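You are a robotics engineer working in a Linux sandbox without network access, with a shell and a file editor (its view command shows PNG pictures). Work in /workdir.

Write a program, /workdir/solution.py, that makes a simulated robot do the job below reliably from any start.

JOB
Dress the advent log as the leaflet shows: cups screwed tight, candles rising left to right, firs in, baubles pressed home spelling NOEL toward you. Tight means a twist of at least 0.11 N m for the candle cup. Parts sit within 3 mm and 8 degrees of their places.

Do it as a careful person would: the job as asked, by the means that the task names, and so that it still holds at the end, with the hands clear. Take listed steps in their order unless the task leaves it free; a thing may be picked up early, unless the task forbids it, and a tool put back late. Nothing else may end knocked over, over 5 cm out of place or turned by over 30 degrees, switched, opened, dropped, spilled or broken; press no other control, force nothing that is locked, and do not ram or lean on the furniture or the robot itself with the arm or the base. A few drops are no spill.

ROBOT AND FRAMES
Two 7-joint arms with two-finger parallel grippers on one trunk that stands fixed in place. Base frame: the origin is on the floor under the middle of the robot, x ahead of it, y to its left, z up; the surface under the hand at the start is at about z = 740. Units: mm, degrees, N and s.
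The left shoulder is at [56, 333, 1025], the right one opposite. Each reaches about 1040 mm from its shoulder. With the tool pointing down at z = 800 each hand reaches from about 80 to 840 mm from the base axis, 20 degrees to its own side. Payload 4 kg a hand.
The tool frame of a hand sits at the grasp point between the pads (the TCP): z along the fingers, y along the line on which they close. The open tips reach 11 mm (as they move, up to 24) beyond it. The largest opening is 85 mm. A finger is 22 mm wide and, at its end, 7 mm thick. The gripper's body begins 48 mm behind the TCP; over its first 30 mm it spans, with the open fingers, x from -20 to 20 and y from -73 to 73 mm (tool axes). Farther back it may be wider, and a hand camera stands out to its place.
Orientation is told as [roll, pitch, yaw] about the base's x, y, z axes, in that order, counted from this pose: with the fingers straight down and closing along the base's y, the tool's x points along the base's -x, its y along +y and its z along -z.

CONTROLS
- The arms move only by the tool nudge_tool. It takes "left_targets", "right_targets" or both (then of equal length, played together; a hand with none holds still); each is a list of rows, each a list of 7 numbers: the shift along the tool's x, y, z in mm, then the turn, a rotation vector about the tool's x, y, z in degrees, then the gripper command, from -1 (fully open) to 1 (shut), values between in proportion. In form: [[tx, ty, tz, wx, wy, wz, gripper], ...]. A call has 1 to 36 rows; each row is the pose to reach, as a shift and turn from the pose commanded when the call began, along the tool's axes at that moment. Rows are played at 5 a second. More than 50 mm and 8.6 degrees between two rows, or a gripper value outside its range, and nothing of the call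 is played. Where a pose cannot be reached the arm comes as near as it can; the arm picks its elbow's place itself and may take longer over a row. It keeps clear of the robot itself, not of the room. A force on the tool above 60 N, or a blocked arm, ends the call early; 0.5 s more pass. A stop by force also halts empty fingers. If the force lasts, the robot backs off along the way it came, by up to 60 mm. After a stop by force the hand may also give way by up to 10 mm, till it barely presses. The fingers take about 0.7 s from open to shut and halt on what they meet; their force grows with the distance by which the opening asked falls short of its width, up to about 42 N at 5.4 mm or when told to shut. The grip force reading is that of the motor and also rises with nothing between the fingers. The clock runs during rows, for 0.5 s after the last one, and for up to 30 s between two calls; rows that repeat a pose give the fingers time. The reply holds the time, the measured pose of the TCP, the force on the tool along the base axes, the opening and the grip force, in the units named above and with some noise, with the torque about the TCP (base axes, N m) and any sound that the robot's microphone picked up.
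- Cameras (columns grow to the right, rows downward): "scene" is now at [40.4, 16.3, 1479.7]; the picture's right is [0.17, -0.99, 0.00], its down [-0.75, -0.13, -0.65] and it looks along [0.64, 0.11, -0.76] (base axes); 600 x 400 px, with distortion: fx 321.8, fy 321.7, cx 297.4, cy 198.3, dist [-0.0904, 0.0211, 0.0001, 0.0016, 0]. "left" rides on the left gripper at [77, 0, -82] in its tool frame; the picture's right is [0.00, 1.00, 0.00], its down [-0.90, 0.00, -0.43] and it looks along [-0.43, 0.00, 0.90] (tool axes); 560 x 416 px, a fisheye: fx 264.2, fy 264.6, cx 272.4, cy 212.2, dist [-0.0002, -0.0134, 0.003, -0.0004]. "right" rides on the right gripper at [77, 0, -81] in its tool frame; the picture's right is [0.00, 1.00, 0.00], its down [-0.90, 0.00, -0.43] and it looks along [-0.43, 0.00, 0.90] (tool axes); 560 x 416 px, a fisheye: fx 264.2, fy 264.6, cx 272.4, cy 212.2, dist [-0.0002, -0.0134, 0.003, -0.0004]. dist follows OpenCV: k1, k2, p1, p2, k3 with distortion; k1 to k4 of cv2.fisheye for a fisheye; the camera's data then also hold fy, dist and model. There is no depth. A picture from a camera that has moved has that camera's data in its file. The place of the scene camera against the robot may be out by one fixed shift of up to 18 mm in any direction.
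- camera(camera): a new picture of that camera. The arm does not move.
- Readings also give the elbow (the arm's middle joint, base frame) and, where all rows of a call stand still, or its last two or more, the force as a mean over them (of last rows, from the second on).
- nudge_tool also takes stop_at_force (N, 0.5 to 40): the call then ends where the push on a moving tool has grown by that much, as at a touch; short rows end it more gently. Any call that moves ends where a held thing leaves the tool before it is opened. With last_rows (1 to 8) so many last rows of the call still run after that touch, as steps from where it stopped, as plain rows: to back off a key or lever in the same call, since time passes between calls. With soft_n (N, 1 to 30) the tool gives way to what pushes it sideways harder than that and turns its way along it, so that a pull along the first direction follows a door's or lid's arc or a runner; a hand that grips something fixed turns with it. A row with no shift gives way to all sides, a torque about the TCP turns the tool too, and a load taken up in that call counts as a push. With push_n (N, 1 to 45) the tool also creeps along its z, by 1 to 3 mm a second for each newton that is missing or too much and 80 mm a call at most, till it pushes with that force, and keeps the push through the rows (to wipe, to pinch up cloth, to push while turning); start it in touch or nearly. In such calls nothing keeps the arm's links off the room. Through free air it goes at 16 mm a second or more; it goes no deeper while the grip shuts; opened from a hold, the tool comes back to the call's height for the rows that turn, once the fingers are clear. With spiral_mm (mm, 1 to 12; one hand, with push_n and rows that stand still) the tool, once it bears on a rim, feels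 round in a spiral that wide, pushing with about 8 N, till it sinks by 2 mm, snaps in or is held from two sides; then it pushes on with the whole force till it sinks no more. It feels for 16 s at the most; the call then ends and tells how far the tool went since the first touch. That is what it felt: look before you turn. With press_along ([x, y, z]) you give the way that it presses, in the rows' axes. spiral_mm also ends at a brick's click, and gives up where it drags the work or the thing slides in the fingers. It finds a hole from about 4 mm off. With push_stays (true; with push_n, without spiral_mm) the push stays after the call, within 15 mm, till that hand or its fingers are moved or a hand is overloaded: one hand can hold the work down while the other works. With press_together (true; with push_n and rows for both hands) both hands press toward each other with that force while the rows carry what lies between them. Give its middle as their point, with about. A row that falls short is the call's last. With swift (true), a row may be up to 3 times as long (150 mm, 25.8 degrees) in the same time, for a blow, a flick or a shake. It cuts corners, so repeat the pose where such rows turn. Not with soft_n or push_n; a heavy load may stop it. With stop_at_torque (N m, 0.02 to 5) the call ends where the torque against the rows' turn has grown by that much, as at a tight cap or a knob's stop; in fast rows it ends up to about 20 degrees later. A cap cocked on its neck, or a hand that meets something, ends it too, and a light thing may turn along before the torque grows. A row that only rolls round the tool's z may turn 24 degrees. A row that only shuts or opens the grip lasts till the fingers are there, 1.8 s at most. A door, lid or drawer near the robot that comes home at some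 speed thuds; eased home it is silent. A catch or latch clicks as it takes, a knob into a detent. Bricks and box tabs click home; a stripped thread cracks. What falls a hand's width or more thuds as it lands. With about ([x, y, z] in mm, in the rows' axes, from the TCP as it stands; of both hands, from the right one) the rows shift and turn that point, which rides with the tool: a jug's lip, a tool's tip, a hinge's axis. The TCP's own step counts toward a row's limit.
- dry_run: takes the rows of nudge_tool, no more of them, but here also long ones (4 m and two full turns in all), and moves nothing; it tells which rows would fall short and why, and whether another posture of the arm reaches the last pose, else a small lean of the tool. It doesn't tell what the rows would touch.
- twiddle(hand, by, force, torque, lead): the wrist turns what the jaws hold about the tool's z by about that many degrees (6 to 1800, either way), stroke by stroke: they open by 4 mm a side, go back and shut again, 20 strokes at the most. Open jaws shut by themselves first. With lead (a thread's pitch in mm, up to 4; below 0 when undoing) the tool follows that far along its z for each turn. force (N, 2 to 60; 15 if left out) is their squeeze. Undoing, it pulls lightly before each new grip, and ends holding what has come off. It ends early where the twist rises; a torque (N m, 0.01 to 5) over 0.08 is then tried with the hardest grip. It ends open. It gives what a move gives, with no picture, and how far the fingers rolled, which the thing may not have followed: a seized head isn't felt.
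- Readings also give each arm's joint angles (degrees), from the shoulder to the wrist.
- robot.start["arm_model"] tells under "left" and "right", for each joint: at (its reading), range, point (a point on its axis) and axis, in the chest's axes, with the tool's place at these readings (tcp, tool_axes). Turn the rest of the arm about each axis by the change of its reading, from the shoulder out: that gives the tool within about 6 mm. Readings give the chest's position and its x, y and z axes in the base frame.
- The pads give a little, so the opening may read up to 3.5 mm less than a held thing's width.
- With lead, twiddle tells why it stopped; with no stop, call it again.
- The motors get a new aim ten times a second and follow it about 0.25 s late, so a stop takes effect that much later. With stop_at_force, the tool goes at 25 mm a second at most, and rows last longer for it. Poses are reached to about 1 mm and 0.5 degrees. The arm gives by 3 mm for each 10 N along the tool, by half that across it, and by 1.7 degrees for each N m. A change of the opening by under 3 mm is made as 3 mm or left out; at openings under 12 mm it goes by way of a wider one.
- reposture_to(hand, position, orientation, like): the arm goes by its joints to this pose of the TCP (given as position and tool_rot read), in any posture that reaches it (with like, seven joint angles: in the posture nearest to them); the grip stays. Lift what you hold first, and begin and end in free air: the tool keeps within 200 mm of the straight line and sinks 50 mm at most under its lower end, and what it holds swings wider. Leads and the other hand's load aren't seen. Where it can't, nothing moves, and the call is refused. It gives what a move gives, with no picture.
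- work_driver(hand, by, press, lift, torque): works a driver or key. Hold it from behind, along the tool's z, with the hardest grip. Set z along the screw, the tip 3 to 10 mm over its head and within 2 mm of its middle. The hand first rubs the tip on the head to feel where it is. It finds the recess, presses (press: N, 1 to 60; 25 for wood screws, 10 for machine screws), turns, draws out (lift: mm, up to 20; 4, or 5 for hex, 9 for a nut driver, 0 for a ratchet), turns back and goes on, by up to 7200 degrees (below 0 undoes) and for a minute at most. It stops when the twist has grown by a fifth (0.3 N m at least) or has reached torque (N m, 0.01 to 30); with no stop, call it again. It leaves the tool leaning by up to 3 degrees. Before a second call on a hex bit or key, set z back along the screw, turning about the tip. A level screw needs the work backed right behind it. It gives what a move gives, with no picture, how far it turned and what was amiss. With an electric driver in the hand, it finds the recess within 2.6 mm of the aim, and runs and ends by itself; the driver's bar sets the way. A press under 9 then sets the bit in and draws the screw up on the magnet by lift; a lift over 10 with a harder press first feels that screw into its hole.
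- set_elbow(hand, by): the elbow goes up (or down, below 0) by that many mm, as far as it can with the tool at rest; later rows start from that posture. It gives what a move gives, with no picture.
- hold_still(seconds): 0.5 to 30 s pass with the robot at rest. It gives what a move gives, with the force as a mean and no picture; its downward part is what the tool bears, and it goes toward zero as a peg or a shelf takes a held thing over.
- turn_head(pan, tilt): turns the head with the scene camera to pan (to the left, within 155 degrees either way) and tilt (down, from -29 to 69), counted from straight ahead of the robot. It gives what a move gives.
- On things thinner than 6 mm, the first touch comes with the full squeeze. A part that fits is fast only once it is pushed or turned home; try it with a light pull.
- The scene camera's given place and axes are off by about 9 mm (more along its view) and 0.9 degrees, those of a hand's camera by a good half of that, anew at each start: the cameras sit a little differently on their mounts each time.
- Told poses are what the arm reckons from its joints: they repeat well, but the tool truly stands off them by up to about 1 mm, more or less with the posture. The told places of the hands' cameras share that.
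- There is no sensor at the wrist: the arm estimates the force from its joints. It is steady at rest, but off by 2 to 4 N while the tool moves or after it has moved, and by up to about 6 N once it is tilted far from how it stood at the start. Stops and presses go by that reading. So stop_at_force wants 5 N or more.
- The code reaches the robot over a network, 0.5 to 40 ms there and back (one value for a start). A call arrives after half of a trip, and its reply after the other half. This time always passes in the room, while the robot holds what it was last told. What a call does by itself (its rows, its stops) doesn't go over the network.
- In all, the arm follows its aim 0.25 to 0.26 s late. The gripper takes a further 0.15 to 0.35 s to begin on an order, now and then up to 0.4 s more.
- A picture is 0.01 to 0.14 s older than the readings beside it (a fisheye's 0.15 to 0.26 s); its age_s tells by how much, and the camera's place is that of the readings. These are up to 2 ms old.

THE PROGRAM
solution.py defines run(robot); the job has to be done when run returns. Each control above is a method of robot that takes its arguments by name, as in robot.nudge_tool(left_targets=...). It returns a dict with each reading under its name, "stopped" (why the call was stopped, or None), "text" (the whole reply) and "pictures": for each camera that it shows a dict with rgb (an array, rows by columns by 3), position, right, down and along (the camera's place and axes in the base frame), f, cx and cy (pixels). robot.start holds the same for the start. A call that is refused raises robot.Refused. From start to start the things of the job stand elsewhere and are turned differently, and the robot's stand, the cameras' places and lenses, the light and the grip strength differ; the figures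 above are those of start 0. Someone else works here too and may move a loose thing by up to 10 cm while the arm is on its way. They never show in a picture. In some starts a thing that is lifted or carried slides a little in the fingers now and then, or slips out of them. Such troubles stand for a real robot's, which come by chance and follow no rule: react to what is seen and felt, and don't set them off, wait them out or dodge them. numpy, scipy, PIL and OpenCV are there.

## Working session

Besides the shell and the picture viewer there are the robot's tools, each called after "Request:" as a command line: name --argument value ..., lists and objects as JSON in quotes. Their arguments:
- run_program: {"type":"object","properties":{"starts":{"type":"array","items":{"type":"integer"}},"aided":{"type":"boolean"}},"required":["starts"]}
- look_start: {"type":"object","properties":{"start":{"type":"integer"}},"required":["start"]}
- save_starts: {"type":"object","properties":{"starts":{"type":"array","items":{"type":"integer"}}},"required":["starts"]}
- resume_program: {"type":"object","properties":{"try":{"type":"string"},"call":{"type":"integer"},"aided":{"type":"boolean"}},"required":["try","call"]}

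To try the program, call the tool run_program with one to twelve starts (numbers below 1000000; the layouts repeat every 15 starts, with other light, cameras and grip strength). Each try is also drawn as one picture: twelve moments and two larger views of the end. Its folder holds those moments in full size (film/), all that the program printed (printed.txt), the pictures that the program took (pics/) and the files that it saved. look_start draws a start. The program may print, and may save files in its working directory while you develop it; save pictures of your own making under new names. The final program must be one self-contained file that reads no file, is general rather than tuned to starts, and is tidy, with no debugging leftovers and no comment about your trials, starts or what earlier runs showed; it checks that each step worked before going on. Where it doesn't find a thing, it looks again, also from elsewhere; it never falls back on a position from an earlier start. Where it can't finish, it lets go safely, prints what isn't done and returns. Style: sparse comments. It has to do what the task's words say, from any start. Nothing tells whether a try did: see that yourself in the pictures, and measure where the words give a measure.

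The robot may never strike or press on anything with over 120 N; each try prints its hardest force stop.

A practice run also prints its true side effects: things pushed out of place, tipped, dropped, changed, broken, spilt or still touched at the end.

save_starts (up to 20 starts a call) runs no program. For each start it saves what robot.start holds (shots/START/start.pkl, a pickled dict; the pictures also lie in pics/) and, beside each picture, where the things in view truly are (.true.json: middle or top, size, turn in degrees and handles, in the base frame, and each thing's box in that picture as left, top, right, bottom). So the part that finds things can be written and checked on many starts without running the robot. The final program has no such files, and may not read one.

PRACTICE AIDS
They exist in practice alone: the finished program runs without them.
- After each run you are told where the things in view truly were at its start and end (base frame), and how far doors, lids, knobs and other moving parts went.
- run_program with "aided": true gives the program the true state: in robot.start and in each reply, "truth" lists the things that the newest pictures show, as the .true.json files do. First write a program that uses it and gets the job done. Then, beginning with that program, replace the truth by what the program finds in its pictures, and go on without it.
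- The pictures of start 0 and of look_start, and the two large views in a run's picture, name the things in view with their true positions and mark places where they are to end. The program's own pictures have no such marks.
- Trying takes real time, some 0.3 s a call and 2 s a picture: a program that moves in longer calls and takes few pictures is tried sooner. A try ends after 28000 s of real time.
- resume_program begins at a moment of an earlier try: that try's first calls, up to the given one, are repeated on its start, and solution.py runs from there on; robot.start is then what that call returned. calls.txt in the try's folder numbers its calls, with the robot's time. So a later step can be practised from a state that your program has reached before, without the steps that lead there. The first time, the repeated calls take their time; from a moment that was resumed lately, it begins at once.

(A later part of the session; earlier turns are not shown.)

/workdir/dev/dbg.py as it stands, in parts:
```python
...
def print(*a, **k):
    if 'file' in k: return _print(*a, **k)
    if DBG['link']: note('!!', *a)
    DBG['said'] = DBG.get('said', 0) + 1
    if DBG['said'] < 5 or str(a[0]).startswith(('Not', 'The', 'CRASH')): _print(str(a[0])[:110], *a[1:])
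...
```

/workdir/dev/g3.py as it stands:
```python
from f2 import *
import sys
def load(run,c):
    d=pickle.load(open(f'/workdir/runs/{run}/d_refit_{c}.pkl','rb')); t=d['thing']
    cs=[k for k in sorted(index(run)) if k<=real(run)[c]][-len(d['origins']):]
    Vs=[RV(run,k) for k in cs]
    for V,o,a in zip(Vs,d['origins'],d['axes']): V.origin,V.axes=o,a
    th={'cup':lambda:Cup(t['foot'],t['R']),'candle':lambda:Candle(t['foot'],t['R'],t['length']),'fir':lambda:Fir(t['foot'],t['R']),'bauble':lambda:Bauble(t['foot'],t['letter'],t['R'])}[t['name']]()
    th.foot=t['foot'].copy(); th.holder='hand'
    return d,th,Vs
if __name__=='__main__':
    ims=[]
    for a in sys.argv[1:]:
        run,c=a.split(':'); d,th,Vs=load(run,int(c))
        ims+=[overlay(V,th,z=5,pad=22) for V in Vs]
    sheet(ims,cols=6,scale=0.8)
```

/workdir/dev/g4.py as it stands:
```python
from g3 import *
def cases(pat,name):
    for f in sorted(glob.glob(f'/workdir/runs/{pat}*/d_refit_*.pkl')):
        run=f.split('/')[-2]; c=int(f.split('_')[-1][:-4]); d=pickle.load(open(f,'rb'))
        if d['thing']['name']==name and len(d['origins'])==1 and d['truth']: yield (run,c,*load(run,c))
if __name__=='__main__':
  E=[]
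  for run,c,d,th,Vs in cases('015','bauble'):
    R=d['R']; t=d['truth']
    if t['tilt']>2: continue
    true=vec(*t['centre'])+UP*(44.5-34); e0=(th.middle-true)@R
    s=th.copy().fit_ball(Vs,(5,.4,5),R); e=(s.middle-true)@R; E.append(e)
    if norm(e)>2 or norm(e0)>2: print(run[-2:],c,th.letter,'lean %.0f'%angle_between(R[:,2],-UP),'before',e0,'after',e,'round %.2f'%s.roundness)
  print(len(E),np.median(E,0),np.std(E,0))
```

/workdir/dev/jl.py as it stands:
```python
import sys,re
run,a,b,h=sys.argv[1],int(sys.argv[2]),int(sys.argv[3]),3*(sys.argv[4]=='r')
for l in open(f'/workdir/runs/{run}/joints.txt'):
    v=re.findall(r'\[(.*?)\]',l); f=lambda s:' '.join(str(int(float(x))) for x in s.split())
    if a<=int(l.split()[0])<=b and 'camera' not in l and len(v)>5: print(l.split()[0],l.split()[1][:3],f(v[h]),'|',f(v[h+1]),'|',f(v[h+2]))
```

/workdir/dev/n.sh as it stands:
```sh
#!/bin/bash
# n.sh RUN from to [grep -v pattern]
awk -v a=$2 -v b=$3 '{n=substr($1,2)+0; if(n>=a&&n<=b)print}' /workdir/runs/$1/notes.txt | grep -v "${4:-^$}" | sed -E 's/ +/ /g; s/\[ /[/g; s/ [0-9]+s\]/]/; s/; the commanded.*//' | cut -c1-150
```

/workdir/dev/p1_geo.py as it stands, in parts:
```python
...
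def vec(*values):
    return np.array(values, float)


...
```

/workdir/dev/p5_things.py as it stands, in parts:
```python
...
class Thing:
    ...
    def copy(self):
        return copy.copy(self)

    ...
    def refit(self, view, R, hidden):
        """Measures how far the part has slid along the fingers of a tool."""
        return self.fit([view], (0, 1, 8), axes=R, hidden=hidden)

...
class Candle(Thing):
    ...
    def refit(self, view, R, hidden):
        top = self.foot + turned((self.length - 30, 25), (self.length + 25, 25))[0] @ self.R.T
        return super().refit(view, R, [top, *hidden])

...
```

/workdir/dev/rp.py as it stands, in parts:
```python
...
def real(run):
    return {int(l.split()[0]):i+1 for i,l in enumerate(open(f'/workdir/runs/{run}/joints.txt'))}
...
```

```bash
cd /workdir/dev && ls ../runs | tail -12; R=$(ls ../runs | grep 017 | grep 53); ./n.sh $R 850 960 | head -60; python3 jl.py $R 890 910 l; cat rp.py; sed -n '/def find_again/,/def search/p' p5_things.py | head -40
```

```text
015_start50
015_start52
015_start53
016_start48
017_start51
017_start53
017_start54
017_start55
017_start56
017_start57
017_start58
017_start59
[853] in 1.7 [-0.2 0.3] calls 5 [493.2 9.8 -89.2] err [-0.8 0.8 -0.2]
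[854] nudge_tool 20 [461. -24.1 822.2] heard: snap
[854] leave 0.5 gap 44.9
[858] read E 0.72 0/0 yaw -89/-88
[858] read E 0.72 0/0 yaw -89/-88
[858] inspected bauble err [-0.7 1.3 -0.5] tilt 0/0 yaw -89/-88 m 0.00
[858] == bauble 2
[864] survey [492.9 9.7 -89.2] err [-1.1 0.7 -0.2] O L
[870] take bauble O [491. 360.2 768.6] 45 err [-1.2 -0.2 0.3] tilt 62/62 yaw -134/-136 m 0.77
[876] set_elbow [491.4 360.1 794.7] 
[878] hold1 err [0.1 -0. -0.1] tilt 0/2 yaw -89/-91 -> tool [0. 0.4 -1.6] m 0.77
[881] in -0.3 [0.4 -0.2] calls 3 [696.6 308.5 -87.2] err [-0.4 0.5 -0.2]
[881] leave -0.3 gap 44.9
[884] set_elbow [620.1 322.2 844.6] 
[886] read O 0.72 0/0 yaw -92/-91
[886] read O 0.72 0/0 yaw -92/-91
[888] read O 0.78 0/0 yaw -90/-91
[889] take bauble O [614.9 340.1 796.9] 0 err [-2.5 1.1 0.5] tilt 0/0 yaw -90/-91 m 0.77
[894] set_elbow [614.5 339.7 823. ] 
[896] hold1 err [-1.8 1.1 0.8] tilt 0/0 yaw -89/-90 -> tool [-0. -0.3 -0.6] m 0.77
[896] read O 0.80 0/0 yaw -91/-90
[901] nudge_tool [460.1 38.8 822.4] heard: snap|stopped in row 11 (left hand): the force on the tool changed by as much as was asked; the comma
[901] in 0.5 [-0.1 -1.5] calls 5 [492.8 9.7 -89.3] err [-1.2 0.7 -0.3]
[901] leave 0.5 gap 44.9
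[905] read O 0.83 0/0 yaw -50/-48
[905] read O 0.83 0/0 yaw -50/-48
[905] twist bauble -39
[913] set_elbow [462.9 42.3 875.5] 
[915] read O 0.81 0/0 yaw -49/-48
[915] read O 0.81 0/0 yaw -49/-48
[915] twist bauble -41
[923] set_elbow [463.2 42. 875.5] 
[925] read O 0.83 0/0 yaw -52/-48
[925] read O 0.83 0/0 yaw -52/-48
[925] twist bauble -37
[933] set_elbow [463.2 41.8 874.9] 
[935] read O 0.82 0/0 yaw -50/-48
[935] read O 0.82 0/0 yaw -50/-48
[935] twist bauble -40
[943] set_elbow [462.3 41.5 875.2] 
[945] read O 0.83 0/0 yaw -51/-48
[945] read O 0.83 0/0 yaw -51/-48
[945] twist bauble -38
[953] set_elbow [462.7 41.4 875.4] 
[955] read O 0.83 0/0 yaw -51/-48
[955] read O 0.83 0/0 yaw -51/-48
[955] twist bauble -38
890 nud 615 340 797 | -26 47 -37 106 71 26 120 | 0 0 -3
891 nud 615 340 797 | -26 47 -37 106 71 26 120 | -1 0 -3
892 nud 615 340 797 | -26 47 -37 106 71 26 120 | -1 0 -3
893 nud 615 340 823 | -28 45 -41 106 66 30 125 | -1 -1 -3
894 set 614 340 823 | -16 39 -22 106 42 19 144 | 0 -1 -2
895 nud 460 42 867 | 27 32 -26 110 53 38 89 | 1 0 -3
897 nud 461 39 850 | 38 40 -17 96 41 56 59 | -1 0 -2
898 nud 461 41 839 | 38 40 -17 96 42 54 58 | -2 1 -2
899 nud 461 41 840 | 38 40 -17 96 42 54 58 | -2 1 -2
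900 nud 460 39 839 | 39 40 -17 96 42 54 58 | -2 1 -2
901 nud 460 39 822 | 39 42 -16 97 43 52 56 | -1 -2 -3
902 nud 460 40 824 | 39 42 -16 97 43 52 56 | -1 -2 -2
903 nud 452 33 872 | 39 38 -18 94 40 59 60 | 0 -2 -3
904 nud 453 43 873 | 34 29 -21 115 63 36 76 | -1 0 -3
906 nud 463 42 870 | 6 46 -51 90 39 63 153 | -2 -2 -2
907 nud 463 42 825 | 8 50 -48 93 42 57 150 | -1 0 -1
908 nud 463 42 825 | 8 50 -48 93 42 57 150 | -1 1 -1
909 nud 463 42 825 | 8 50 -48 93 42 57 150 | -1 0 -1
910 nud 463 42 825 | 6 52 -52 93 46 60 166 | 0 -1 -2
import glob,json,cv2,re,numpy as np,functools
@functools.lru_cache(None)
def index(run):
    d=f'/workdir/runs/{run}'
    calls=[int(l.split()[0]) for l in open(d+'/calls.txt') if l.split() and l.split()[-1]=='camera']
    fs=sorted([f for f in glob.glob(d+'/pics/*.png') if '/000_' not in f],key=lambda f:int(f.split('/')[-1].split('_')[0]))
    assert len(calls)>=len(fs),(len(calls),len(fs))
    return dict(zip(calls[len(calls)-len(fs):],fs))
def pfile(run,call): return index(run)[call]
def pic(run,call):
    f=pfile(run,call); P=json.load(open(f[:-4]+'.json')); P={k:(np.array(v) if isinstance(v,list) else v) for k,v in P.items()}
    P['rgb']=cv2.imread(f)[...,::-1]; P['hand']=f[:-4].split('_')[-1]; return P
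def mounts(run):
    M={}
    for l in open((glob.glob(f'/workdir/runs/{run}/notes.txt')+[f'/workdir/runs/{run}/printed.txt'])[0]):
        m=re.search(r'mount (\w+) (\[.*?\])',l)
        if m: M[m[1]]=np.array(eval(m[2]))
    return M
@functools.lru_cache(None)
def real(run):
    return {int(l.split()[0]):i+1 for i,l in enumerate(open(f'/workdir/runs/{run}/joints.txt'))}
if __name__=='__main__':
    import sys; from mont import mont
    import argparse
    a=argparse.ArgumentParser(); a.add_argument('run'); a.add_argument('calls',type=int,nargs='*'); a.add_argument('-c',type=int,default=3); a.add_argument('-s',type=float,default=1); a.add_argument('-k',default=None)
    a=a.parse_args()
    if not a.calls: print(' '.join('%d%s'%(c,f.split('_')[-1][0]) for c,f in index(a.run).items()))
    else: mont([pfile(a.run,c) for c in a.calls],'/workdir/v/a.png',a.c,a.s,True,a.k and list(map(int,a.k.split(','))))
    def find_again(self, views, hidden):
        """Measures the part where it rests; False if it is not there."""
        self.fit(views, (12, 12, 0), (0, 0, 0 if abs(self.axis[2]) > 0.94 else 10), pivot=self.middle, hidden=hidden)
        return self.match > 0.8 and self.cover > 0.4

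    def refit(self, view, R, hidden):
        """Measures how far the part has slid along the fingers of a tool."""
        return self.fit([view], (0, 1, 8), axes=R, hidden=hidden)

    def centre_in(self, views, centre, hidden):
        """The middle of what has the part's colour around a point."""
        images = [view.tint(self.tint) * view.without(hidden, 3) for view in views]
        for _ in range(4):
            rows, targets = [np.diag([0.01, 0.01, 0.05])], [centre * (0.01, 0.01, 0.05)]
            for view, image in zip(views, images):
                radius = (self.length / 2 + 16) * view.focal[0] / norm(centre - view.origin)
                weight = image * (norm(view.pixels - view.project(centre)) < radius)
                if weight.sum() > 30:
                    rows.append(np.array(across(view.rays(ndimage.center_of_mass(weight)[::-1]))))
                    targets.append(rows[-1] @ view.origin)
            centre = np.linalg.lstsq(np.vstack(rows), np.concatenate(targets), rcond=None)[0]
        return centre

    def search(self, views, centre, hidden):
    def find_again(self, views, hidden):
        if self.fit_ball(views).roundness < 0.6 or self.likeness(views[0]) < 0.5:
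            return False
        if self.holder:
            self.read_front(views[:1])
        else:
            self.fit_pin(views, hidden)
            if abs(self.tilt - self.LYING) < 7:
                self.rotate(turn(unit(np.cross(UP, self.axis)) * (self.LYING - self.tilt)), self.middle)
        return True

    def refit(self, view, R, hidden):
        return self.fit_ball([view], (0.01, 1, 8), R)

    def find_pin(self, views):
        """Tries the ways in which a bauble can lie, and keeps the one that the pictures bear out."""
```

```bash
cd /workdir/dev && cat p2_arm.py
```

```text
# ---------------------------------------------------------------- arms

MAX_GAP = 85.0
UPPER_ARM, FOREARM, WRIST = 420.8, 314.3, 309.5
STRETCH = 722.0


def tip_reach(gap):
    """How far the fingertips stand beyond the TCP."""
    return float(np.interp(gap, [0, 22, 30, 45, 60, 71, 85], [24, 24, 23.5, 21.7, 18.8, 15.8, 11]))


def apart(balls, others):
    return (norm(balls[:, None, :3] - others[:, :3]) - balls[:, 3:] - others[:, 3]).min()


class Arm:
    def __init__(self, link, name):
        self.link, self.name = link, name
        self.side = 1.0 if name == 'left' else -1.0
        joints = np.array(link.state['arm_model'][name]['point']) @ np.array(link.state['chest axes'])
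        self.shoulder = at_height(joints[0], joints[1][2]) + link.state['chest position']
        self.aim = self.pose()
        self.opening = MAX_GAP

    def read(self, key):
        return np.array(self.link.state[f'{self.name}_{key}'], float)

    def pose(self):
        R = Rotation.from_euler('xyz', self.read('tool_rot'), degrees=True).as_matrix() @ DOWNWARD
        return self.read('position'), R

    @property
    def gap(self):
        return float(self.read('finger_gap'))

    def stretch(self, p, R):
        return norm(p - WRIST * R[:, 2] - self.shoulder)

    def elbow(self, p, R, swivel=0.0):
        span = p - WRIST * R[:, 2] - self.shoulder
        length, along = min(norm(span), STRETCH + 9), unit(span)
        ahead = (UPPER_ARM ** 2 - FOREARM ** 2 + length ** 2) / (2 * length)
        out = turn(-self.side * swivel * along) @ across(along)[1]
        return self.shoulder + ahead * along - np.sqrt(UPPER_ARM ** 2 - ahead ** 2) * out

    def posture(self, p, R):
        """Elbow-up joint angles for a pose, well within their limits; None if there are none."""
        if not 270 < self.stretch(p, R) < STRETCH + 9:
            return None
        for swivel in (0, 15, 30, -15, -30):
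            elbow = self.elbow(p, R, swivel)
            upper, fore = unit(elbow - self.shoulder), unit(p - WRIST * R[:, 2] - elbow)
            ahead = np.sign(np.cross(UP, upper) @ np.cross(upper, fore))
            hinges = ahead * np.cross(UP, upper), np.cross(upper, fore), np.cross(fore, R[:, 2])
            q = vec(-self.side * azimuth(ahead * upper), ahead * angle_between(UP, upper),
                    self.side * signed_angle(hinges[0], hinges[1], upper), angle_between(upper, fore),
                    self.side * signed_angle(hinges[1], hinges[2], fore), angle_between(fore, R[:, 2]),
                    self.side * signed_angle(hinges[2], -R[:, 1], R[:, 2]))
            if abs(q[2]) < 70 and abs(q[4]) < 125 and 10 < q[5] < 113 and abs(q[6]) < 168:
                return q
        return None

    def reaches(self, p, R):
        return self.posture(p, R) is not None

    def balls(self, p, R, gap):
        """The hand and the forearm as rows of middle and radius."""
        finger = gap / 2 + 5
        hand = np.array([(0, finger, 0, 20), (0, -finger, 0, 20), (0, 48, -52, 27), (0, -48, -52, 27), (0, 0, -62, 32),
                         (72, 0, -84, 36), (0, 0, -105, 48), (0, 0, -165, 62), (0, 0, -235, 55)], float)
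        hand[:, :3] = p + hand[:, :3] @ R.T
        forearm = np.linspace(p - WRIST * R[:, 2], self.elbow(p, R), 5)
        return np.vstack([hand, np.column_stack([forearm, np.full(5, 54)])])

    def rows(self, poses):
        p0, R0 = self.aim
        grip = float(np.clip(1 - 2 * self.opening / MAX_GAP, -1, 1))
        return [[*map(float, R0.T @ (p - p0)), *map(float, rotvec_of(R0.T @ R)), grip] for p, R in poses]

    def play(self, poses, step=45.0, rest=1, **options):
        """Runs through the poses; True if nothing stopped the arm."""
        way = [self.aim]
        for b, B in poses:
            a, A = way[-1]
            w = rotvec_of(A.T @ B)
            count = int(max(1, np.ceil(norm(b - a) / step), np.ceil(norm(w) / 8.2)))
            way += [(a + share * (b - a), A @ turn(share * w)) for share in np.arange(1, count + 1) / count]
        way = way[1:] + way[-1:] * rest
        while way:
            count = next((i for i, (_, R) in enumerate(way[:36]) if norm(rotvec_of(self.aim[1].T @ R)) > 170), 36)
            part, way = way[:count], way[count:]
            reply = self.link.call('nudge_tool', **{f'{self.name}_targets': self.rows(part)}, **options)
            if reply['stopped'] or 'push_n' in options:
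                self.aim = self.pose()
                return not reply['stopped']
            self.aim = part[-1]
        (p, R), (here, facing) = self.aim, self.pose()
        share = 1.0 if self.off(p, R) > 4 else 0.25
        self.aim = p + share * (here - p), R @ turn(share * rotvec_of(R.T @ facing))
        return True

    def off(self, p, R):
        here, facing = self.pose()
        return max(norm(here - p), 2 * norm(rotvec_of(facing.T @ R)))

    def move(self, p, R=None, **options):
        return self.play([(np.array(p, float), self.aim[1] if R is None else R)], **options)

    def shift(self, by, **options):
        return self.move(self.aim[0] + by, **options)

    def settle(self, p, R, within=1.2):
        """Takes out what is left of the distance to a pose."""
        for _ in range(2):
            here, facing = self.pose()
            if self.off(p, R) < within:
                break
            self.move(self.aim[0] + p - here, R @ facing.T @ self.aim[1])

    def open_to(self, gap):
        self.opening = gap
        self.play([self.aim], rest=1 + int(abs(self.gap - gap) > 25))

    def travel(self, p, R, height, rest=2):
        """Goes up to the height, across, and down to the pose, turning the wrist the way that it can."""
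        q = self.posture(p, R)
        if q is None:
            raise Trouble(f'the {self.name} arm cannot reach {np.round(p)}')
        if self.read('elbow')[2] < self.elbow(*self.aim)[2] - 20:
            self.link.call('set_elbow', hand=self.name, by=100)
            self.aim = self.pose()
        a, A = self.aim
        now = self.read('joint angles')
        tilt = rotvec_of(turn_onto(A[:, 2], R[:, 2]))
        spin = signed_angle(turn(tilt) @ A[:, 1], R[:, 1], -R[:, 2])
        swing = wrap(azimuth(p - self.shoulder) - azimuth(a - self.shoulder))
        spin += 360 * round((swing - spin - self.side * (q[6] - now[6])) / 360)
        start, end = at_height(a, max(a[2], height)), at_height(p, max(p[2], height))
        count = int(max(1, np.ceil(norm(end - start) / 44), np.ceil(np.hypot(spin, norm(tilt)) / 8)))
        poses = []
        for share in np.arange(count + 1) / count:
            facing = turn(share * tilt) @ A @ turn([0, 0, -share * spin])
            poses.append((self.within_reach(start + share * (end - start), facing), facing))
        if not self.play(poses[int(norm(start - a) < 1):] + [(p, R)], rest=rest):
            raise Trouble(f'the {self.name} arm was stopped: {self.link.state["stopped"]}')
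        if self.off(p, R) > 6:
            self.reposture(self.within_reach(at_height(p, max(p[2], height + 70)), R), R)
            self.move(p, R, rest=rest)
        self.settle(p, R, 2.5)
        if self.off(p, R) > 6:
            raise Trouble(f'the {self.name} arm fell short of {np.round(p)}')

    def within_reach(self, p, R):
        inward = unit(at_height(self.shoulder - p, 0))
        while self.stretch(p, R) > STRETCH + 6 and norm((self.shoulder - p)[:2]) > 300:
            p = p + 3 * inward
        return p

    def reposture(self, p, R):
        here, facing = self.aim
        if here[2] < p[2] - 20:
            self.move(self.within_reach(at_height(here, p[2]), facing))
        q = self.posture(p, R)
        angles = Rotation.from_matrix(R @ DOWNWARD).as_euler('xyz', degrees=True)
        options = {} if q is None else {'like': q.tolist()}
        self.link.call('reposture_to', hand=self.name, position=p.tolist(), orientation=angles.tolist(), **options)
        self.aim = self.pose()

    def untwist(self):
        """Brings the arm back to its plain posture if the elbow has wandered round."""
        plain = self.posture(*self.aim)
        if plain is not None and abs(wrap(self.read('joint angles') - plain))[[0, 2]].max() > 15:
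            with contextlib.suppress(Trouble):
                self.reposture(*self.aim)


class Link:
    """The robot and its newest readings."""

    def __init__(self, robot):
        self.robot, self.state, self.snaps = robot, dict(robot.start), 0

    def call(self, control, **arguments):
        try:
            reply = getattr(self.robot, control)(**arguments)
        except self.robot.Refused as refusal:
            raise Trouble(f'{control} was refused: {refusal}')
        self.state.update(reply)
        self.snaps += 'snap' in reply['text']
        return reply
```

```bash
cd /workdir/dev && for s in 51 53 54 56 57 58 59; do echo "-- $s"; ./n.sh 017_start$s 0 9999 | awk '/== bauble/{b=1} b&&/take bauble/{t=$0} b&&/hold1/{h=$0} b&&/\] (NOT IN|in) /{split(t,a,"err "); split(h,c,"err "); sub(/.*take bauble /,"",a[1]); sub(/ yaw.*/,"",a[2]); sub(/ yaw.*->/,"",c[2]); sub(/ m 0.*/,"",c[2]); x=$0; sub(/^[^ ]* /,"",x); sub(/ \[[0-9.]* [-0-9. ]*\] err/," L",x); print substr(a[1],1,1), a[2], "|", c[2], "|", x}'; done | sed 's/tilt //g; s/calls /c/; s/tool //' ; grep -n "def by_nearness" -A4 p1_geo.py; grep -n "CELL" p1_geo.py p3_view.py p4_boards.py | head -3; grep -n "def seat" -A10 p4_boards.py
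```

```text
-- 51
N [1.1 0.4 0.5] 0/0 | [1.1 0.6 0. ] 0/0 [-0. 0.1 -0.6] | in -0.1 [-0.2 -0.4] c5 L [0.8 0.2 0.5]
O [1.2 0.1 0.3] 62/62 | [0.1 0.9 0.4] 0/0 [0. -0.5 -0.2] | in 0.8 [-0. 0.2] c5 L [0.5 -0.3 -0.2]
O [0.3 1. 0.5] 0/0 | [0.3 0.8 0.2] 0/3 [-0. 0.4 -1.1] | in -0.2 [0.4 1.4] c16 L [0.9 0.4 0.5]
E [0.8 0.3 0.4] 62/62 | [0.1 0.5 0.5] 0/1 [-0. -0.4 -0.5] | in 0.6 [-0.1 -0.8] c3 L [0.1 0.8 -0.3]
E [1.7 0.5 0.5] 0/0 | [0.8 -0.3 0.4] 0/0 [-0. 0.4 -0. ] | in 1.3 [-0.4 -0.7] c5 L [0.8 0.4 0.3]
L [-0. 0.5 0.3] 62/62 | [0. 0.2 0.8] 0/1 [-0. -0.1 -0.6] | in 0.5 [-0.2 -0.8] c3 L [0.4 0.7 -0.3]
L [1. 0.3 0.5] 0/0 | [1.8 -0.1 0.4] 0/0 [-0. 0.4 0.1] | in 1.4 [0.1 -0.4] c4 L [0.7 0.2 0.3]
-- 53
N [-1.9 0.7 0.5] 0/0 | [-1.4 0.1 -0. ] 0/0 [-0. 0. 0.1] | in 1.4 [0. -0.6] c4 L [-0.5 0.4 -0.3]
E [-1.5 0.7 0.5] 0/0 | [-0.9 1. 0.9] 0/0 [-0. 0.4 0.2] | in 1.7 [-0.2 0.3] c5 L [-0.8 0.8 -0.2]
O [-1.2 -0.2 0.3] 62/62 | [0.1 -0. -0.1] 0/2 [0. 0.4 -1.6] | in -0.3 [0.4 -0.2] c3 L [-0.4 0.5 -0.2]
O [-2.5 1.1 0.5] 0/0 | [-1.8 1.1 0.8] 0/0 [-0. -0.3 -0.6] | in 0.5 [-0.1 -1.5] c5 L [-1.2 0.7 -0.3]
L [-0.7 -0. 0.3] 62/62 | [-0.8 0.3 0.5] 0/1 [0. 0.5 -0.2] | in 0.4 [0.2 -0.3] c3 L [-1.4 0.4 0. ]
L [-1.2 -0.4 0.4] 0/0 | [-1. 0.9 0.5] 0/0 [-0. -0.4 0. ] | in 1.4 [0.2 0. ] c5 L [-2.5 1.2 0.7]
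-- 54
N [-0.7 -0.5 0.5] 0/0 | [-1.4 0.4 -0.3] 0/0 [-0. 0.4 0.1] | in 1.6 [0.2 0.1] c3 L [-1.1 0.1 -0.2]
O [-0.2 -0.5 0.4] 62/62 | [-0.1 -0.5 0.1] 0/1 [0. 0.4 -0.9] | in 0.3 [0.2 -0.2] c3 L [-0.6 -1.2 -0.3]
O [2. 1.3 0.4] 0/0 | [2.5 -0. -0.2] 0/1 [0. 0.5 1.9] | in -5.2 [-1.1 2.2] c95 L [-0.8 0.3 -0.2]
O [-0.1 -0.9 0.4] 62/62 | [-0.7 0. -0.2] 0/1 [0. 0.1 -0.5] | in 0.1 [-0.2 -0.3] c5 L [-0.4 -1.3 -0.3]
O [-1.1 0.6 0.5] 0/0 | [-1.6 0.6 -1. ] 0/2 [-0. 0.3 -1.9] | in 5.0 [9.7 0.5] c70 L [-0.9 0. -0.2]
E [0.1 -0.4 0.3] 62/62 | [-0.6 -1.2 0.1] 0/0 [-0. -0. -0.6] | in 0.0 [0.1 -0.2] c4 L [-0.7 -1.1 -0.3]
E [-0.4 0.9 0.5] 0/0 | [-0.6 -0.3 -0.1] 0/1 [-0. 0.1 0.1] | in 0.2 [0.2 -0.1] c5 L [-1. -0. -0.2]
L [-0.3 -0.2 0.3] 62/62 | [-0.5 -0.1 -0.1] 0/0 [-0. 0.5 0.9] | in 0.5 [-0.2 -0.1] c4 L [-0.9 -0.8 -0.3]
L [0.4 0. 0.5] 0/0 | [-0.8 -0.5 -0.2] 0/0 [0. 0.7 0.2] | in 1.3 [0.4 -0.8] c4 L [-0.9 0.1 -0.2]
O [0. -0.8 -3.3] 62/62 | [-0.2 2.4 -2.4] 0/0 [0. 0.3 -2.4] | in -1.9 [-0. 4.1] c58 L [-0.8 -0.8 -0.2]
O [-0.5 -0.2 0.5] 0/0 | [-1.5 0.1 0.1] 0/1 [-0. 0.5 -1.1] | in -0.1 [-0.4 -0.1] c3 L [-0.9 0.2 -0.2]
-- 56
N [-0.3 -0.7 0.5] 0/0 | [0.3 -0.4 0.1] 0/0 [-0. 0.4 0.7] | in 0.2 [0.5 -0.3] c4 L [-0.5 0.4 -0.4]
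E [0.8 0.5 0.5] 0/0 | [0.5 -0.2 -0.4] 0/0 [-0. -0.4 -0.6] | in -0.1 [0.1 -0.1] c5 L [0.1 0.3 -0.3]
O [-0.5 0.3 0.1] 62/62 | [0.2 0. -0. ] 0/1 [0. 0.4 -1.5] | in 0.0 [0.3 0.3] c4 L [-0.2 0.3 0.2]
O [-0.2 0.2 0.5] 0/0 | [0. 0.1 -0.1] 0/0 [-0. -0. -0.8] | in 1.1 [0.6 -0.3] c4 L [-0.2 0.3 -0.3]
L [-0.3 -0.2 0.3] 62/62 | [-0.1 0.4 0.5] 0/0 [-0. 0.4 0.9] | in 0.2 [0.5 -0.4] c3 L [-0.3 0.1 0.2]
L [-0.5 0.6 0.4] 0/0 | [-0.5 0.4 -0.5] 0/0 [-0. -0.4 -0.5] | in 1.2 [0. -0.1] c5 L [0.1 0.1 -0.3]
-- 57
N [-0.5 0.1 0.5] 0/0 | [-0.4 0.4 0.1] 0/0 [-0. 0. -0.5] | in 0.2 [-0.2 0.1] c5 L [0. -0.2 0.4]
O [-0.1 0. 0.4] 62/62 | [0.6 -0.2 0.2] 0/2 [0. 0.8 -0.5] | in 0.6 [0. 0.] c11 L [0.1 0.2 -0.1]
O [-1.3 0.1 0.5] 0/0 | [-0.6 -0.2 -0.3] 0/0 [-0. 0.1 -0.6] | in 1.5 [0.5 -0.1] c5 L [-0.2 -0. 0.4]
E [-0.1 0.1 0.3] 62/62 | [-0.2 0. -0.4] 0/2 [-0. -0. -1.2] | in -0.1 [0.1 -0.4] c3 L [0.4 0.5 0. ]
E [0.8 0.1 0.4] 0/0 | [0.5 0.1 -0.7] 0/1 [-0. 0. -0.7] | in 1.3 [0.5 0.7] c3 L [0.2 -0.2 0.3]
L [-0.4 0.3 0.3] 62/62 | [-0. -0. 0.5] 0/1 [-0. 0.4 -0.5] | in 0.5 [0.2 0.6] c3 L [-0.4 0.7 -0.2]
L [-0.1 0.5 0.5] 0/0 | [-0.6 -0.1 0.1] 0/0 [-0. 0.3 -1.1] | in 1.4 [0.4 -0.4] c5 L [-0. 0.9 0.3]
-- 58
N [0.8 1.5 0.5] 0/0 | [1.3 0.7 0.4] 0/0 [-0. -0.1 0.1] | in 1.5 [-0.6 -0.1] c5 L [1.8 0.5 0.2]
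O [0.6 -0.2 0.3] 62/62 | [0.9 0.2 -0. ] 0/1 [0. -0.1 -0.9] | in 0.4 [0.8 0.2] c5 L [0.6 1.2 -0.2]
O [0.2 1.4 0.5] 0/0 | [1. 0.3 0.3] 0/0 [-0. -0.4 -0.3] | in 1.7 [0.1 0. ] c5 L [1.8 0.5 0.1]
E [0.1 1.7 0.2] 62/62 | [1.1 2.2 -3. ] 0/2 [-0. -0.5 -5.5] | in 1.3 [-0.8 -1. ] c21 L [1.8 0.1 -0.3]
E [0.5 1.3 0.5] 0/0 | [1.1 -0. 0.3] 0/0 [-0. -0. -0.6] | in 0.5 [-0.4 0.3] c4 L [2.4 0.3 0.1]
L [0.7 0.7 0.3] 62/62 | [0.3 0.9 0.2] 0/1 [-0. -0.8 -0.6] | in 0.4 [-0. -0.5] c3 L [0.9 0.1 -0.3]
L [0.5 1.4 0.4] 0/0 | [3. 0.1 -4. ] 0/1 [-0. -0.5 -4.4] | in 0.4 [-0.1 0.6] c3 L [2.6 0.2 0.1]
-- 59
N [-0.7 0.1 0.5] 0/0 | [-0.5 1. -0.5] 0/0 [-0. 0.4 -0.5] | in 1.3 [0.5 -0.2] c4 L [-0.5 1.2 -0.4]
E [-0.1 1.3 0.5] 0/0 | [0.9 1.1 -0. ] 0/0 [-0. 0. -0.] | in -0.1 [0.8 0.2] c3 L [-0.1 0.6 -0.4]
O [-0.4 0.9 0.4] 62/62 | [-0.7 0.4 0.4] 0/1 [-0. -0.8 -0.3] | in 0.6 [0.3 -0.2] c3 L [-0. 1. -0.4]
O [1.3 1.6 0.5] 0/0 | [1.7 1.4 -0.5] 0/1 [0. -0. -0.] | in -0.0 [1.1 -0. ] c5 L [-0.1 1. -0.4]
L [-0.3 0.9 0.3] 62/62 | [-0.8 0.9 0.2] 0/0 [-0. -0. 0.2] | in 0.6 [0. -0.4] c3 L [-0.4 1.1 -0.4]
L [0.8 0.2 0.5] 0/0 | [1.9 1.2 -3.7] 0/1 [-0. 0.5 -4.8] | in 2.2 [0.4 0.5] c5 L [0.4 0.8 -0.4]
82:def by_nearness(wanted):
83-    """Angles all round, the nearest to the wanted one first."""
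84-    return [wanted + step for step in sorted(range(-170, 181, 10), key=abs)]
85-
86-
p4_boards.py:6:CELL = 4.0
p4_boards.py:7:GRID = np.stack(np.meshgrid(*(np.arange(low, high, CELL) for low, high in AREA), indexing='ij'), -1)
p4_boards.py:51:        half = int(norm(vec(*cls.size)) / 2 / CELL) + 6
107:    def seat(self, name, index):
108-        spots, mouth, depth = {'cup': (self.studs, 11, 8), 'candle': (self.studs, 28, 14),
109-                               'fir': (self.slots, 0, 12), 'bauble': (self.holes, 0, 14)}[name]
110-        return Seat(self, spots[index], mouth, depth)
111-
112-
113-class PickRack(Board):
114-    name, size, top = 'pick rack', (140, 230), 760.0
115-    holes = [(-35.0, -75.0), (35.0, -75.0), (-35.0, 0.0), (35.0, 0.0)]
116-    slots = [(-40.0, 82.0), (40.0, 82.0)]
117-    marks = holes + slots
```

```bash
cd /workdir/dev && ./n.sh 017_start53 0 850 | grep -B5 -A6 "NOT IN" | cut -c1-130 | head -40; ./n.sh 017_start54 0 9999 | grep -n "in 5.0" -B8 -A12 | cut -c1-130 | head -30
```

```text
[244] set_elbow [777.9 -296.7 914.4] 
[247] take candle [804. -320.8 836. ] -1 err [-1. 1.2 -0.5] tilt 0/0 yaw -91/-91 m 0.95
[252] set_elbow [803.7 -320.4 861.7] 
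[254] hold1 err [-1.6 0.1 -0.2] tilt 0/0 yaw -90/-90 -> tool [0. -0.1 -7.2] m 0.99
[254] read 4 0.84 0/0 yaw -92/-90
[393] NOT IN 6.4 [2.2 -1.2] calls 139 [488.9 10.1 -90.3] err [-4.1 2.1 -0.3]
[393] !! candle 4: the candle does not go in
[394] put down candle
[398] laid [428.4 -323.9 799.9] err [-1.6 0.1 5.9] tilt 0/0 yaw -90/-96
[406] survey [488.9 10.1 -90.3] err [-4.1 2.1 -0.3] can92* can62* can77* fir* fir* N* O E* L
[411] set_elbow [432.3 -350.6 854.3] 
[416] search candle True [429.5 -323.6 795. ] err [-0.5 0.4 1. ] tilt 0/0 yaw -68/-96 m 0.99 c 0.87
--
[533] == fir 2
[538] survey [492.4 7.8 -89.6] err [-0.6 -0.2 0.4] fir* fir* N* O E* L
[542] set_elbow [749.8 345.6 893. ] 
[545] take fir [776.2 352.3 820. ] -87 err [-2.8 0.3 0. ] tilt 0/0 yaw -87/-87 m 0.99
[555] hold1 err [0. 0.3 5.6] tilt 0/0 yaw 90/91 -> tool [0. 0. 0.] m 0.99
[693] NOT IN 5.5 [1.8 0.9] calls 138 [492.4 7.8 -89.6] err [-1.6 -1.2 -0.6]
[693] !! fir 2: the fir does not go in
[694] put down fir
[699] laid [448. 267.7 791.9] err [-1. 0.7 5.9] tilt 0/0 yaw 90/90
[706] survey [492.4 7.8 -89.6] err [-1.6 -1.2 -0.6] fir* N* O E* L
[711] set_elbow [460.8 286. 854. ] 
[715] set_elbow [428.6 269.2 853.5] 
232-[948] set_elbow [597.8 339.7 850.1] 
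233-[950] read O 0.79 0/0 yaw -80/-80
234-[950] read O 0.79 0/0 yaw -80/-80
235-[951] set_elbow [589.3 337.9 847.5] 
236-[953] read O 0.76 0/0 yaw -80/-80
237-[954] take bauble O [595.3 339.1 797. ] 10 err [-1.1 0.6 0.5] tilt 0/0 yaw -80/-80 m 0.97
238-[962] hold1 err [-1.6 0.6 -1. ] tilt 0/2 yaw -90/-90 -> tool [-0. 0.3 -1.9] m 0.97
239-[962] read O 0.78 0/2 yaw -92/-90
240:[1032] in 5.0 [9.7 0.5] calls 70 [487.1 6. -90.2] err [-0.9 0. -0.2]
241-[1034] leave -12.5 gap 44.5
242-[1036] push home
243-[1044] set_elbow [458. 38.7 864.6] 
244-[1046] read O 0.25 0/59 yaw -90/-86
245-[1046] read O 0.25 0/59 yaw -90/-86
246-[1046] twist bauble -95
247-[1055] read O 0.27 0/59 yaw -114/-111
248-[1055] read O 0.27 0/59 yaw -114/-111
249-[1055] twist bauble -95
250-[1055] !! bauble 2: there is no room to turn the bauble
251-[1063] read O 0.27 0/59 yaw -114/-111
252-[1071] read O 0.40 0/59 yaw -114/-111
```

```bash
cd /workdir/dev && python3 jl.py 017_start54 961 1033 l | awk '{printf "%s:%s,%s,%s(%s,%s,%s) ", $1,$3,$4,$5,$(NF-2),$(NF-1),$NF; if(NR%5==0)print ""}'; echo; python3 rp.py 017_start54 | tr ' ' '\n' | awk '{n=$1+0; if(n>940&&n<1060)printf "%s ",$1}'; python3 -c "
from rp import *
r=real('017_start54'); print(r[962], r[1046]); print(real('017_start53')[254])"; cat h1.py | head -30
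```

```text
961:453,40,868(2,2,-2) 963:453,39,850(2,2,-1) 964:454,39,839(2,2,0) 965:454,39,835(2,2,-2) 966:457,39,835(4,3,9) 
967:456,39,835(4,1,1) 968:454,39,837(3,2,-2) 969:455,40,839(2,0,-2) 970:456,39,840(3,0,-2) 971:455,39,835(1,0,-2) 
972:458,39,834(4,4,9) 973:456,39,834(4,3,0) 974:453,40,838(4,2,-4) 975:455,41,839(3,1,-3) 976:455,40,839(4,0,-1) 
977:455,40,834(4,1,0) 978:457,40,834(3,2,10) 979:456,40,834(5,1,2) 980:452,40,838(2,1,-3) 981:453,40,840(2,1,-3) 
982:453,41,840(3,1,-2) 983:453,40,834(2,0,-2) 984:455,40,834(4,2,10) 985:454,40,834(4,1,0) 986:451,40,837(4,0,-3) 
987:452,39,840(3,0,-1) 988:453,39,839(2,0,0) 989:454,38,834(3,1,-1) 990:456,39,834(3,2,9) 991:454,38,834(3,-1,2) 
992:453,38,837(2,0,-1) 993:454,38,840(1,0,-1) 994:453,37,840(2,0,0) 995:453,37,834(2,2,0) 996:454,37,834(2,2,10) 
997:454,37,834(2,0,2) 998:454,39,839(2,0,-1) 999:455,37,839(1,1,-1) 1000:454,38,840(2,0,-2) 1001:455,39,834(3,0,-2) 
1002:458,39,833(5,2,10) 1003:456,39,833(5,1,1) 1004:455,39,838(1,0,-1) 1005:457,38,839(2,2,-1) 1006:457,39,840(2,1,-2) 
1007:457,39,833(2,0,-1) 1008:459,39,833(4,1,10) 1009:458,39,833(3,-1,1) 1010:450,39,837(2,-1,-1) 1011:452,39,840(3,0,-1) 
1012:451,39,840(2,1,-1) 1013:451,38,833(2,2,0) 1014:454,38,832(6,3,10) 1015:452,38,832(5,1,2) 1016:456,39,837(3,1,-2) 
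1017:459,40,840(2,0,-2) 1018:457,39,839(3,1,-1) 1019:458,39,832(2,0,0) 1020:461,39,831(4,2,10) 1021:458,39,831(3,0,2) 
1022:449,39,838(2,0,-2) 1023:450,38,840(3,0,-3) 1024:450,39,840(3,0,-2) 1025:450,39,831(2,1,-1) 1026:454,39,829(7,3,9) 
1027:452,39,829(6,1,2) 1028:458,39,837(2,0,0) 1029:460,39,840(2,1,-1) 1030:459,39,839(1,1,-1) 1031:460,40,829(3,0,0) 
1032:464,40,827(7,3,9) 1033:459,38,811(2,0,2) 
950l 953l 962l 1046l 1055l 962 1046
254
from g4 import *
for name in ("candle",):
  E=[]
  for run,c,d,th,Vs in cases('015',name):
    R=d['R']; t=d['truth']
    if t['tilt']>2: continue
    true=vec(*t['centre'])+UP*(10.5 if name=='bauble' else 0); e0=(th.middle-true)@R
    s=th.copy().refit(Vs[0],R,d['hidden'] if name=='cup' else [])
    row=[*((s.middle-th.middle)@R)[1:],e0[2]]; E.append(row+[row[1]+row[2]])
    if abs(row[1])>2 or abs(row[2])>2: print(run[-2:],c,th.length,vec(*row),'%.2f'%s.match,end=' ; ')
  print('\n',name,len(E),np.median(E,0),np.std(E,0))
```

```bash
cd /workdir/dev && for s in 51 53 54 56 57 58 59; do ./n.sh 017_start$s 0 9999 | awk -v s=$s '/== /{k=$3} /hold1/{h=$0; sub(/.*err /,"",h); sub(/ tilt.*tool/,"",h); sub(/ m .*/,"",h)} /\] (NOT IN|in) /{for(i=1;i<=NF;i++)if($i=="calls")c=$(i+1); if(k!="bauble"){ if(c>5) l=l" "k":"c h; else {n[k]++; v[k]=v[k]" "$3}}} END{print s, "cup"v["cup"], "| can"v["candle"], "| fir"v["fir"], "|", l}'; done; head -c 600 ../runs/017_start54/calls.txt; cat > /tmp/t.py <<'E'
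from g4 import *
for run,c,d,th,Vs in cases('017','candle'):
    R=d['R']; t=d['truth']
    true=vec(*t['centre']); e0=(th.middle-true)@R
    s=th.copy().refit(Vs[0],R,d['hidden'])
    row=[*((s.middle-th.middle)@R)[1:],e0[2]]
    if abs(row[1])>1.5 or abs(row[2])>2: print(run[-2:],c,th.length,vec(*row),'%.2f'%s.match,end=' ; ')
E
PYTHONPATH=. python3 /tmp/t.py; python3 rp.py 017_start53 254 -s 1.5
```

```text
51 cup -0.1 -0.1 -0.1 0.0 | can 2.7 0.1 -0.1 | fir 0.1 |  candle:23[-0.3 -0.2 0. ] [0. 0.4 -5.7] fir:16[-0. -0.5 0.4] [0. 0. 0.]
53 cup -0.0 -0.2 -0.1 -0.3 | can 2.9 -0.0 -0.2 -0.3 | fir |  candle:139[-1.6 0.1 -0.2] [0. -0.1 -7.2] fir:138[0. 0.3 5.6] [0. 0. 0.] fir:33[-0.1 0. 3.6] [0. 0. 0.] fir:15[-0.8 0.1 0.3] [0. 0. 0.]
54 cup -0.3 | can -0.0 0.2 0.2 0.0 | fir 0.2 -0.1 |  cup:6[-0.1 -0.4 -0. ] [0. 0.4 -0.3] cup:6[-0.1 -0.1 -0.6] [-0. 0.3 -0.2] cup:11[0.9 -0.7 -2.2] [-0. 0.5 -2.1] fir:93[-0.3 0.5 27.1] [0. 0. 0.]
56 cup -0.1 0.4 0.2 0.1 | can 3.8 0.2 0.1 | fir -0.5 |  candle:10[0.7 0.2 0.4] [-0. -0.2 -0.9] fir:9[-0. -0.9 -0.6] [0. 0. 0.]
57 cup 0.1 0.2 0.1 0.3 | can -0.3 0.1 -0.2 0.1 | fir -0.2 |  fir:11[0.3 -0.3 -0.6] [0. 0. 0.]
58 cup -0.2 0.3 -0.2 | can 2.5 -0.2 0.0 | fir -0.2 |  cup:11[-0. 0.9 0.6] [-0. 0.1 0.1] candle:18[0.5 0.7 0. ] [-0. -0.1 -4.3] fir:97[0.4 1. 6.5] [0. 0. 0.]
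59 cup 0.1 -0.1 0.2 0.0 | can 1.2 -0.1 0.1 0.2 | fir -0.2 |  fir:22[-0.2 -0.6 -0. ] [0. 0. 0.]
1 4.8 s nudge_tool
2 9.5 s nudge_tool
3 10.8 s nudge_tool
4 13.0 s nudge_tool
5 13.0 s camera
6 13.1 s camera
7 18.6 s nudge_tool
8 23.3 s nudge_tool
9 24.9 s nudge_tool
10 24.9 s camera
11 27.2 s set_elbow
12 29.3 s nudge_tool
13 29.3 s camera
14 31.5 s nudge_tool
15 31.6 s camera
16 34.5 s nudge_tool
17 34.6 s camera
18 40.1 s nudge_tool
19 45.5 s nudge_tool
20 48.9 s reposture_to
21 53.7 s nudge_tool
22 58.4 s nudge_tool
23 60.0 s nudge_tool
24 60.0 s camera
25 62.1 s set_elbow
26 64.2 s nudge_tool
27 64.3 s camera
28 66.5 s nudge_tool
29 66.5 s camera
30 69.5 s nudge_tool
31 69.5 s cameraTraceback (most recent call last):
  File "/tmp/t.py", line 1, in <module>
    from g4 import *
  File "/workdir/dev/g4.py", line 1, in <module>
    from g3 import *
  File "/workdir/dev/g3.py", line 1, in <module>
    from f2 import *
  File "/workdir/dev/f2.py", line 1, in <module>
    from lib import *
  File "/workdir/dev/lib.py", line 2, in <module>
    for _f in sorted(glob.glob('/workdir/dev/p[0-9]_*.py')): exec(compile(open(_f).read(),_f,'exec'))
                                                             ~~~~^^^^^^^^^^^^^^^^^^^^^^^^^^^^^^^^^^^^
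  File "/workdir/dev/p1_geo.py", line 10, in <module>
    import cv2
ModuleNotFoundError: No module named 'cv2'
```

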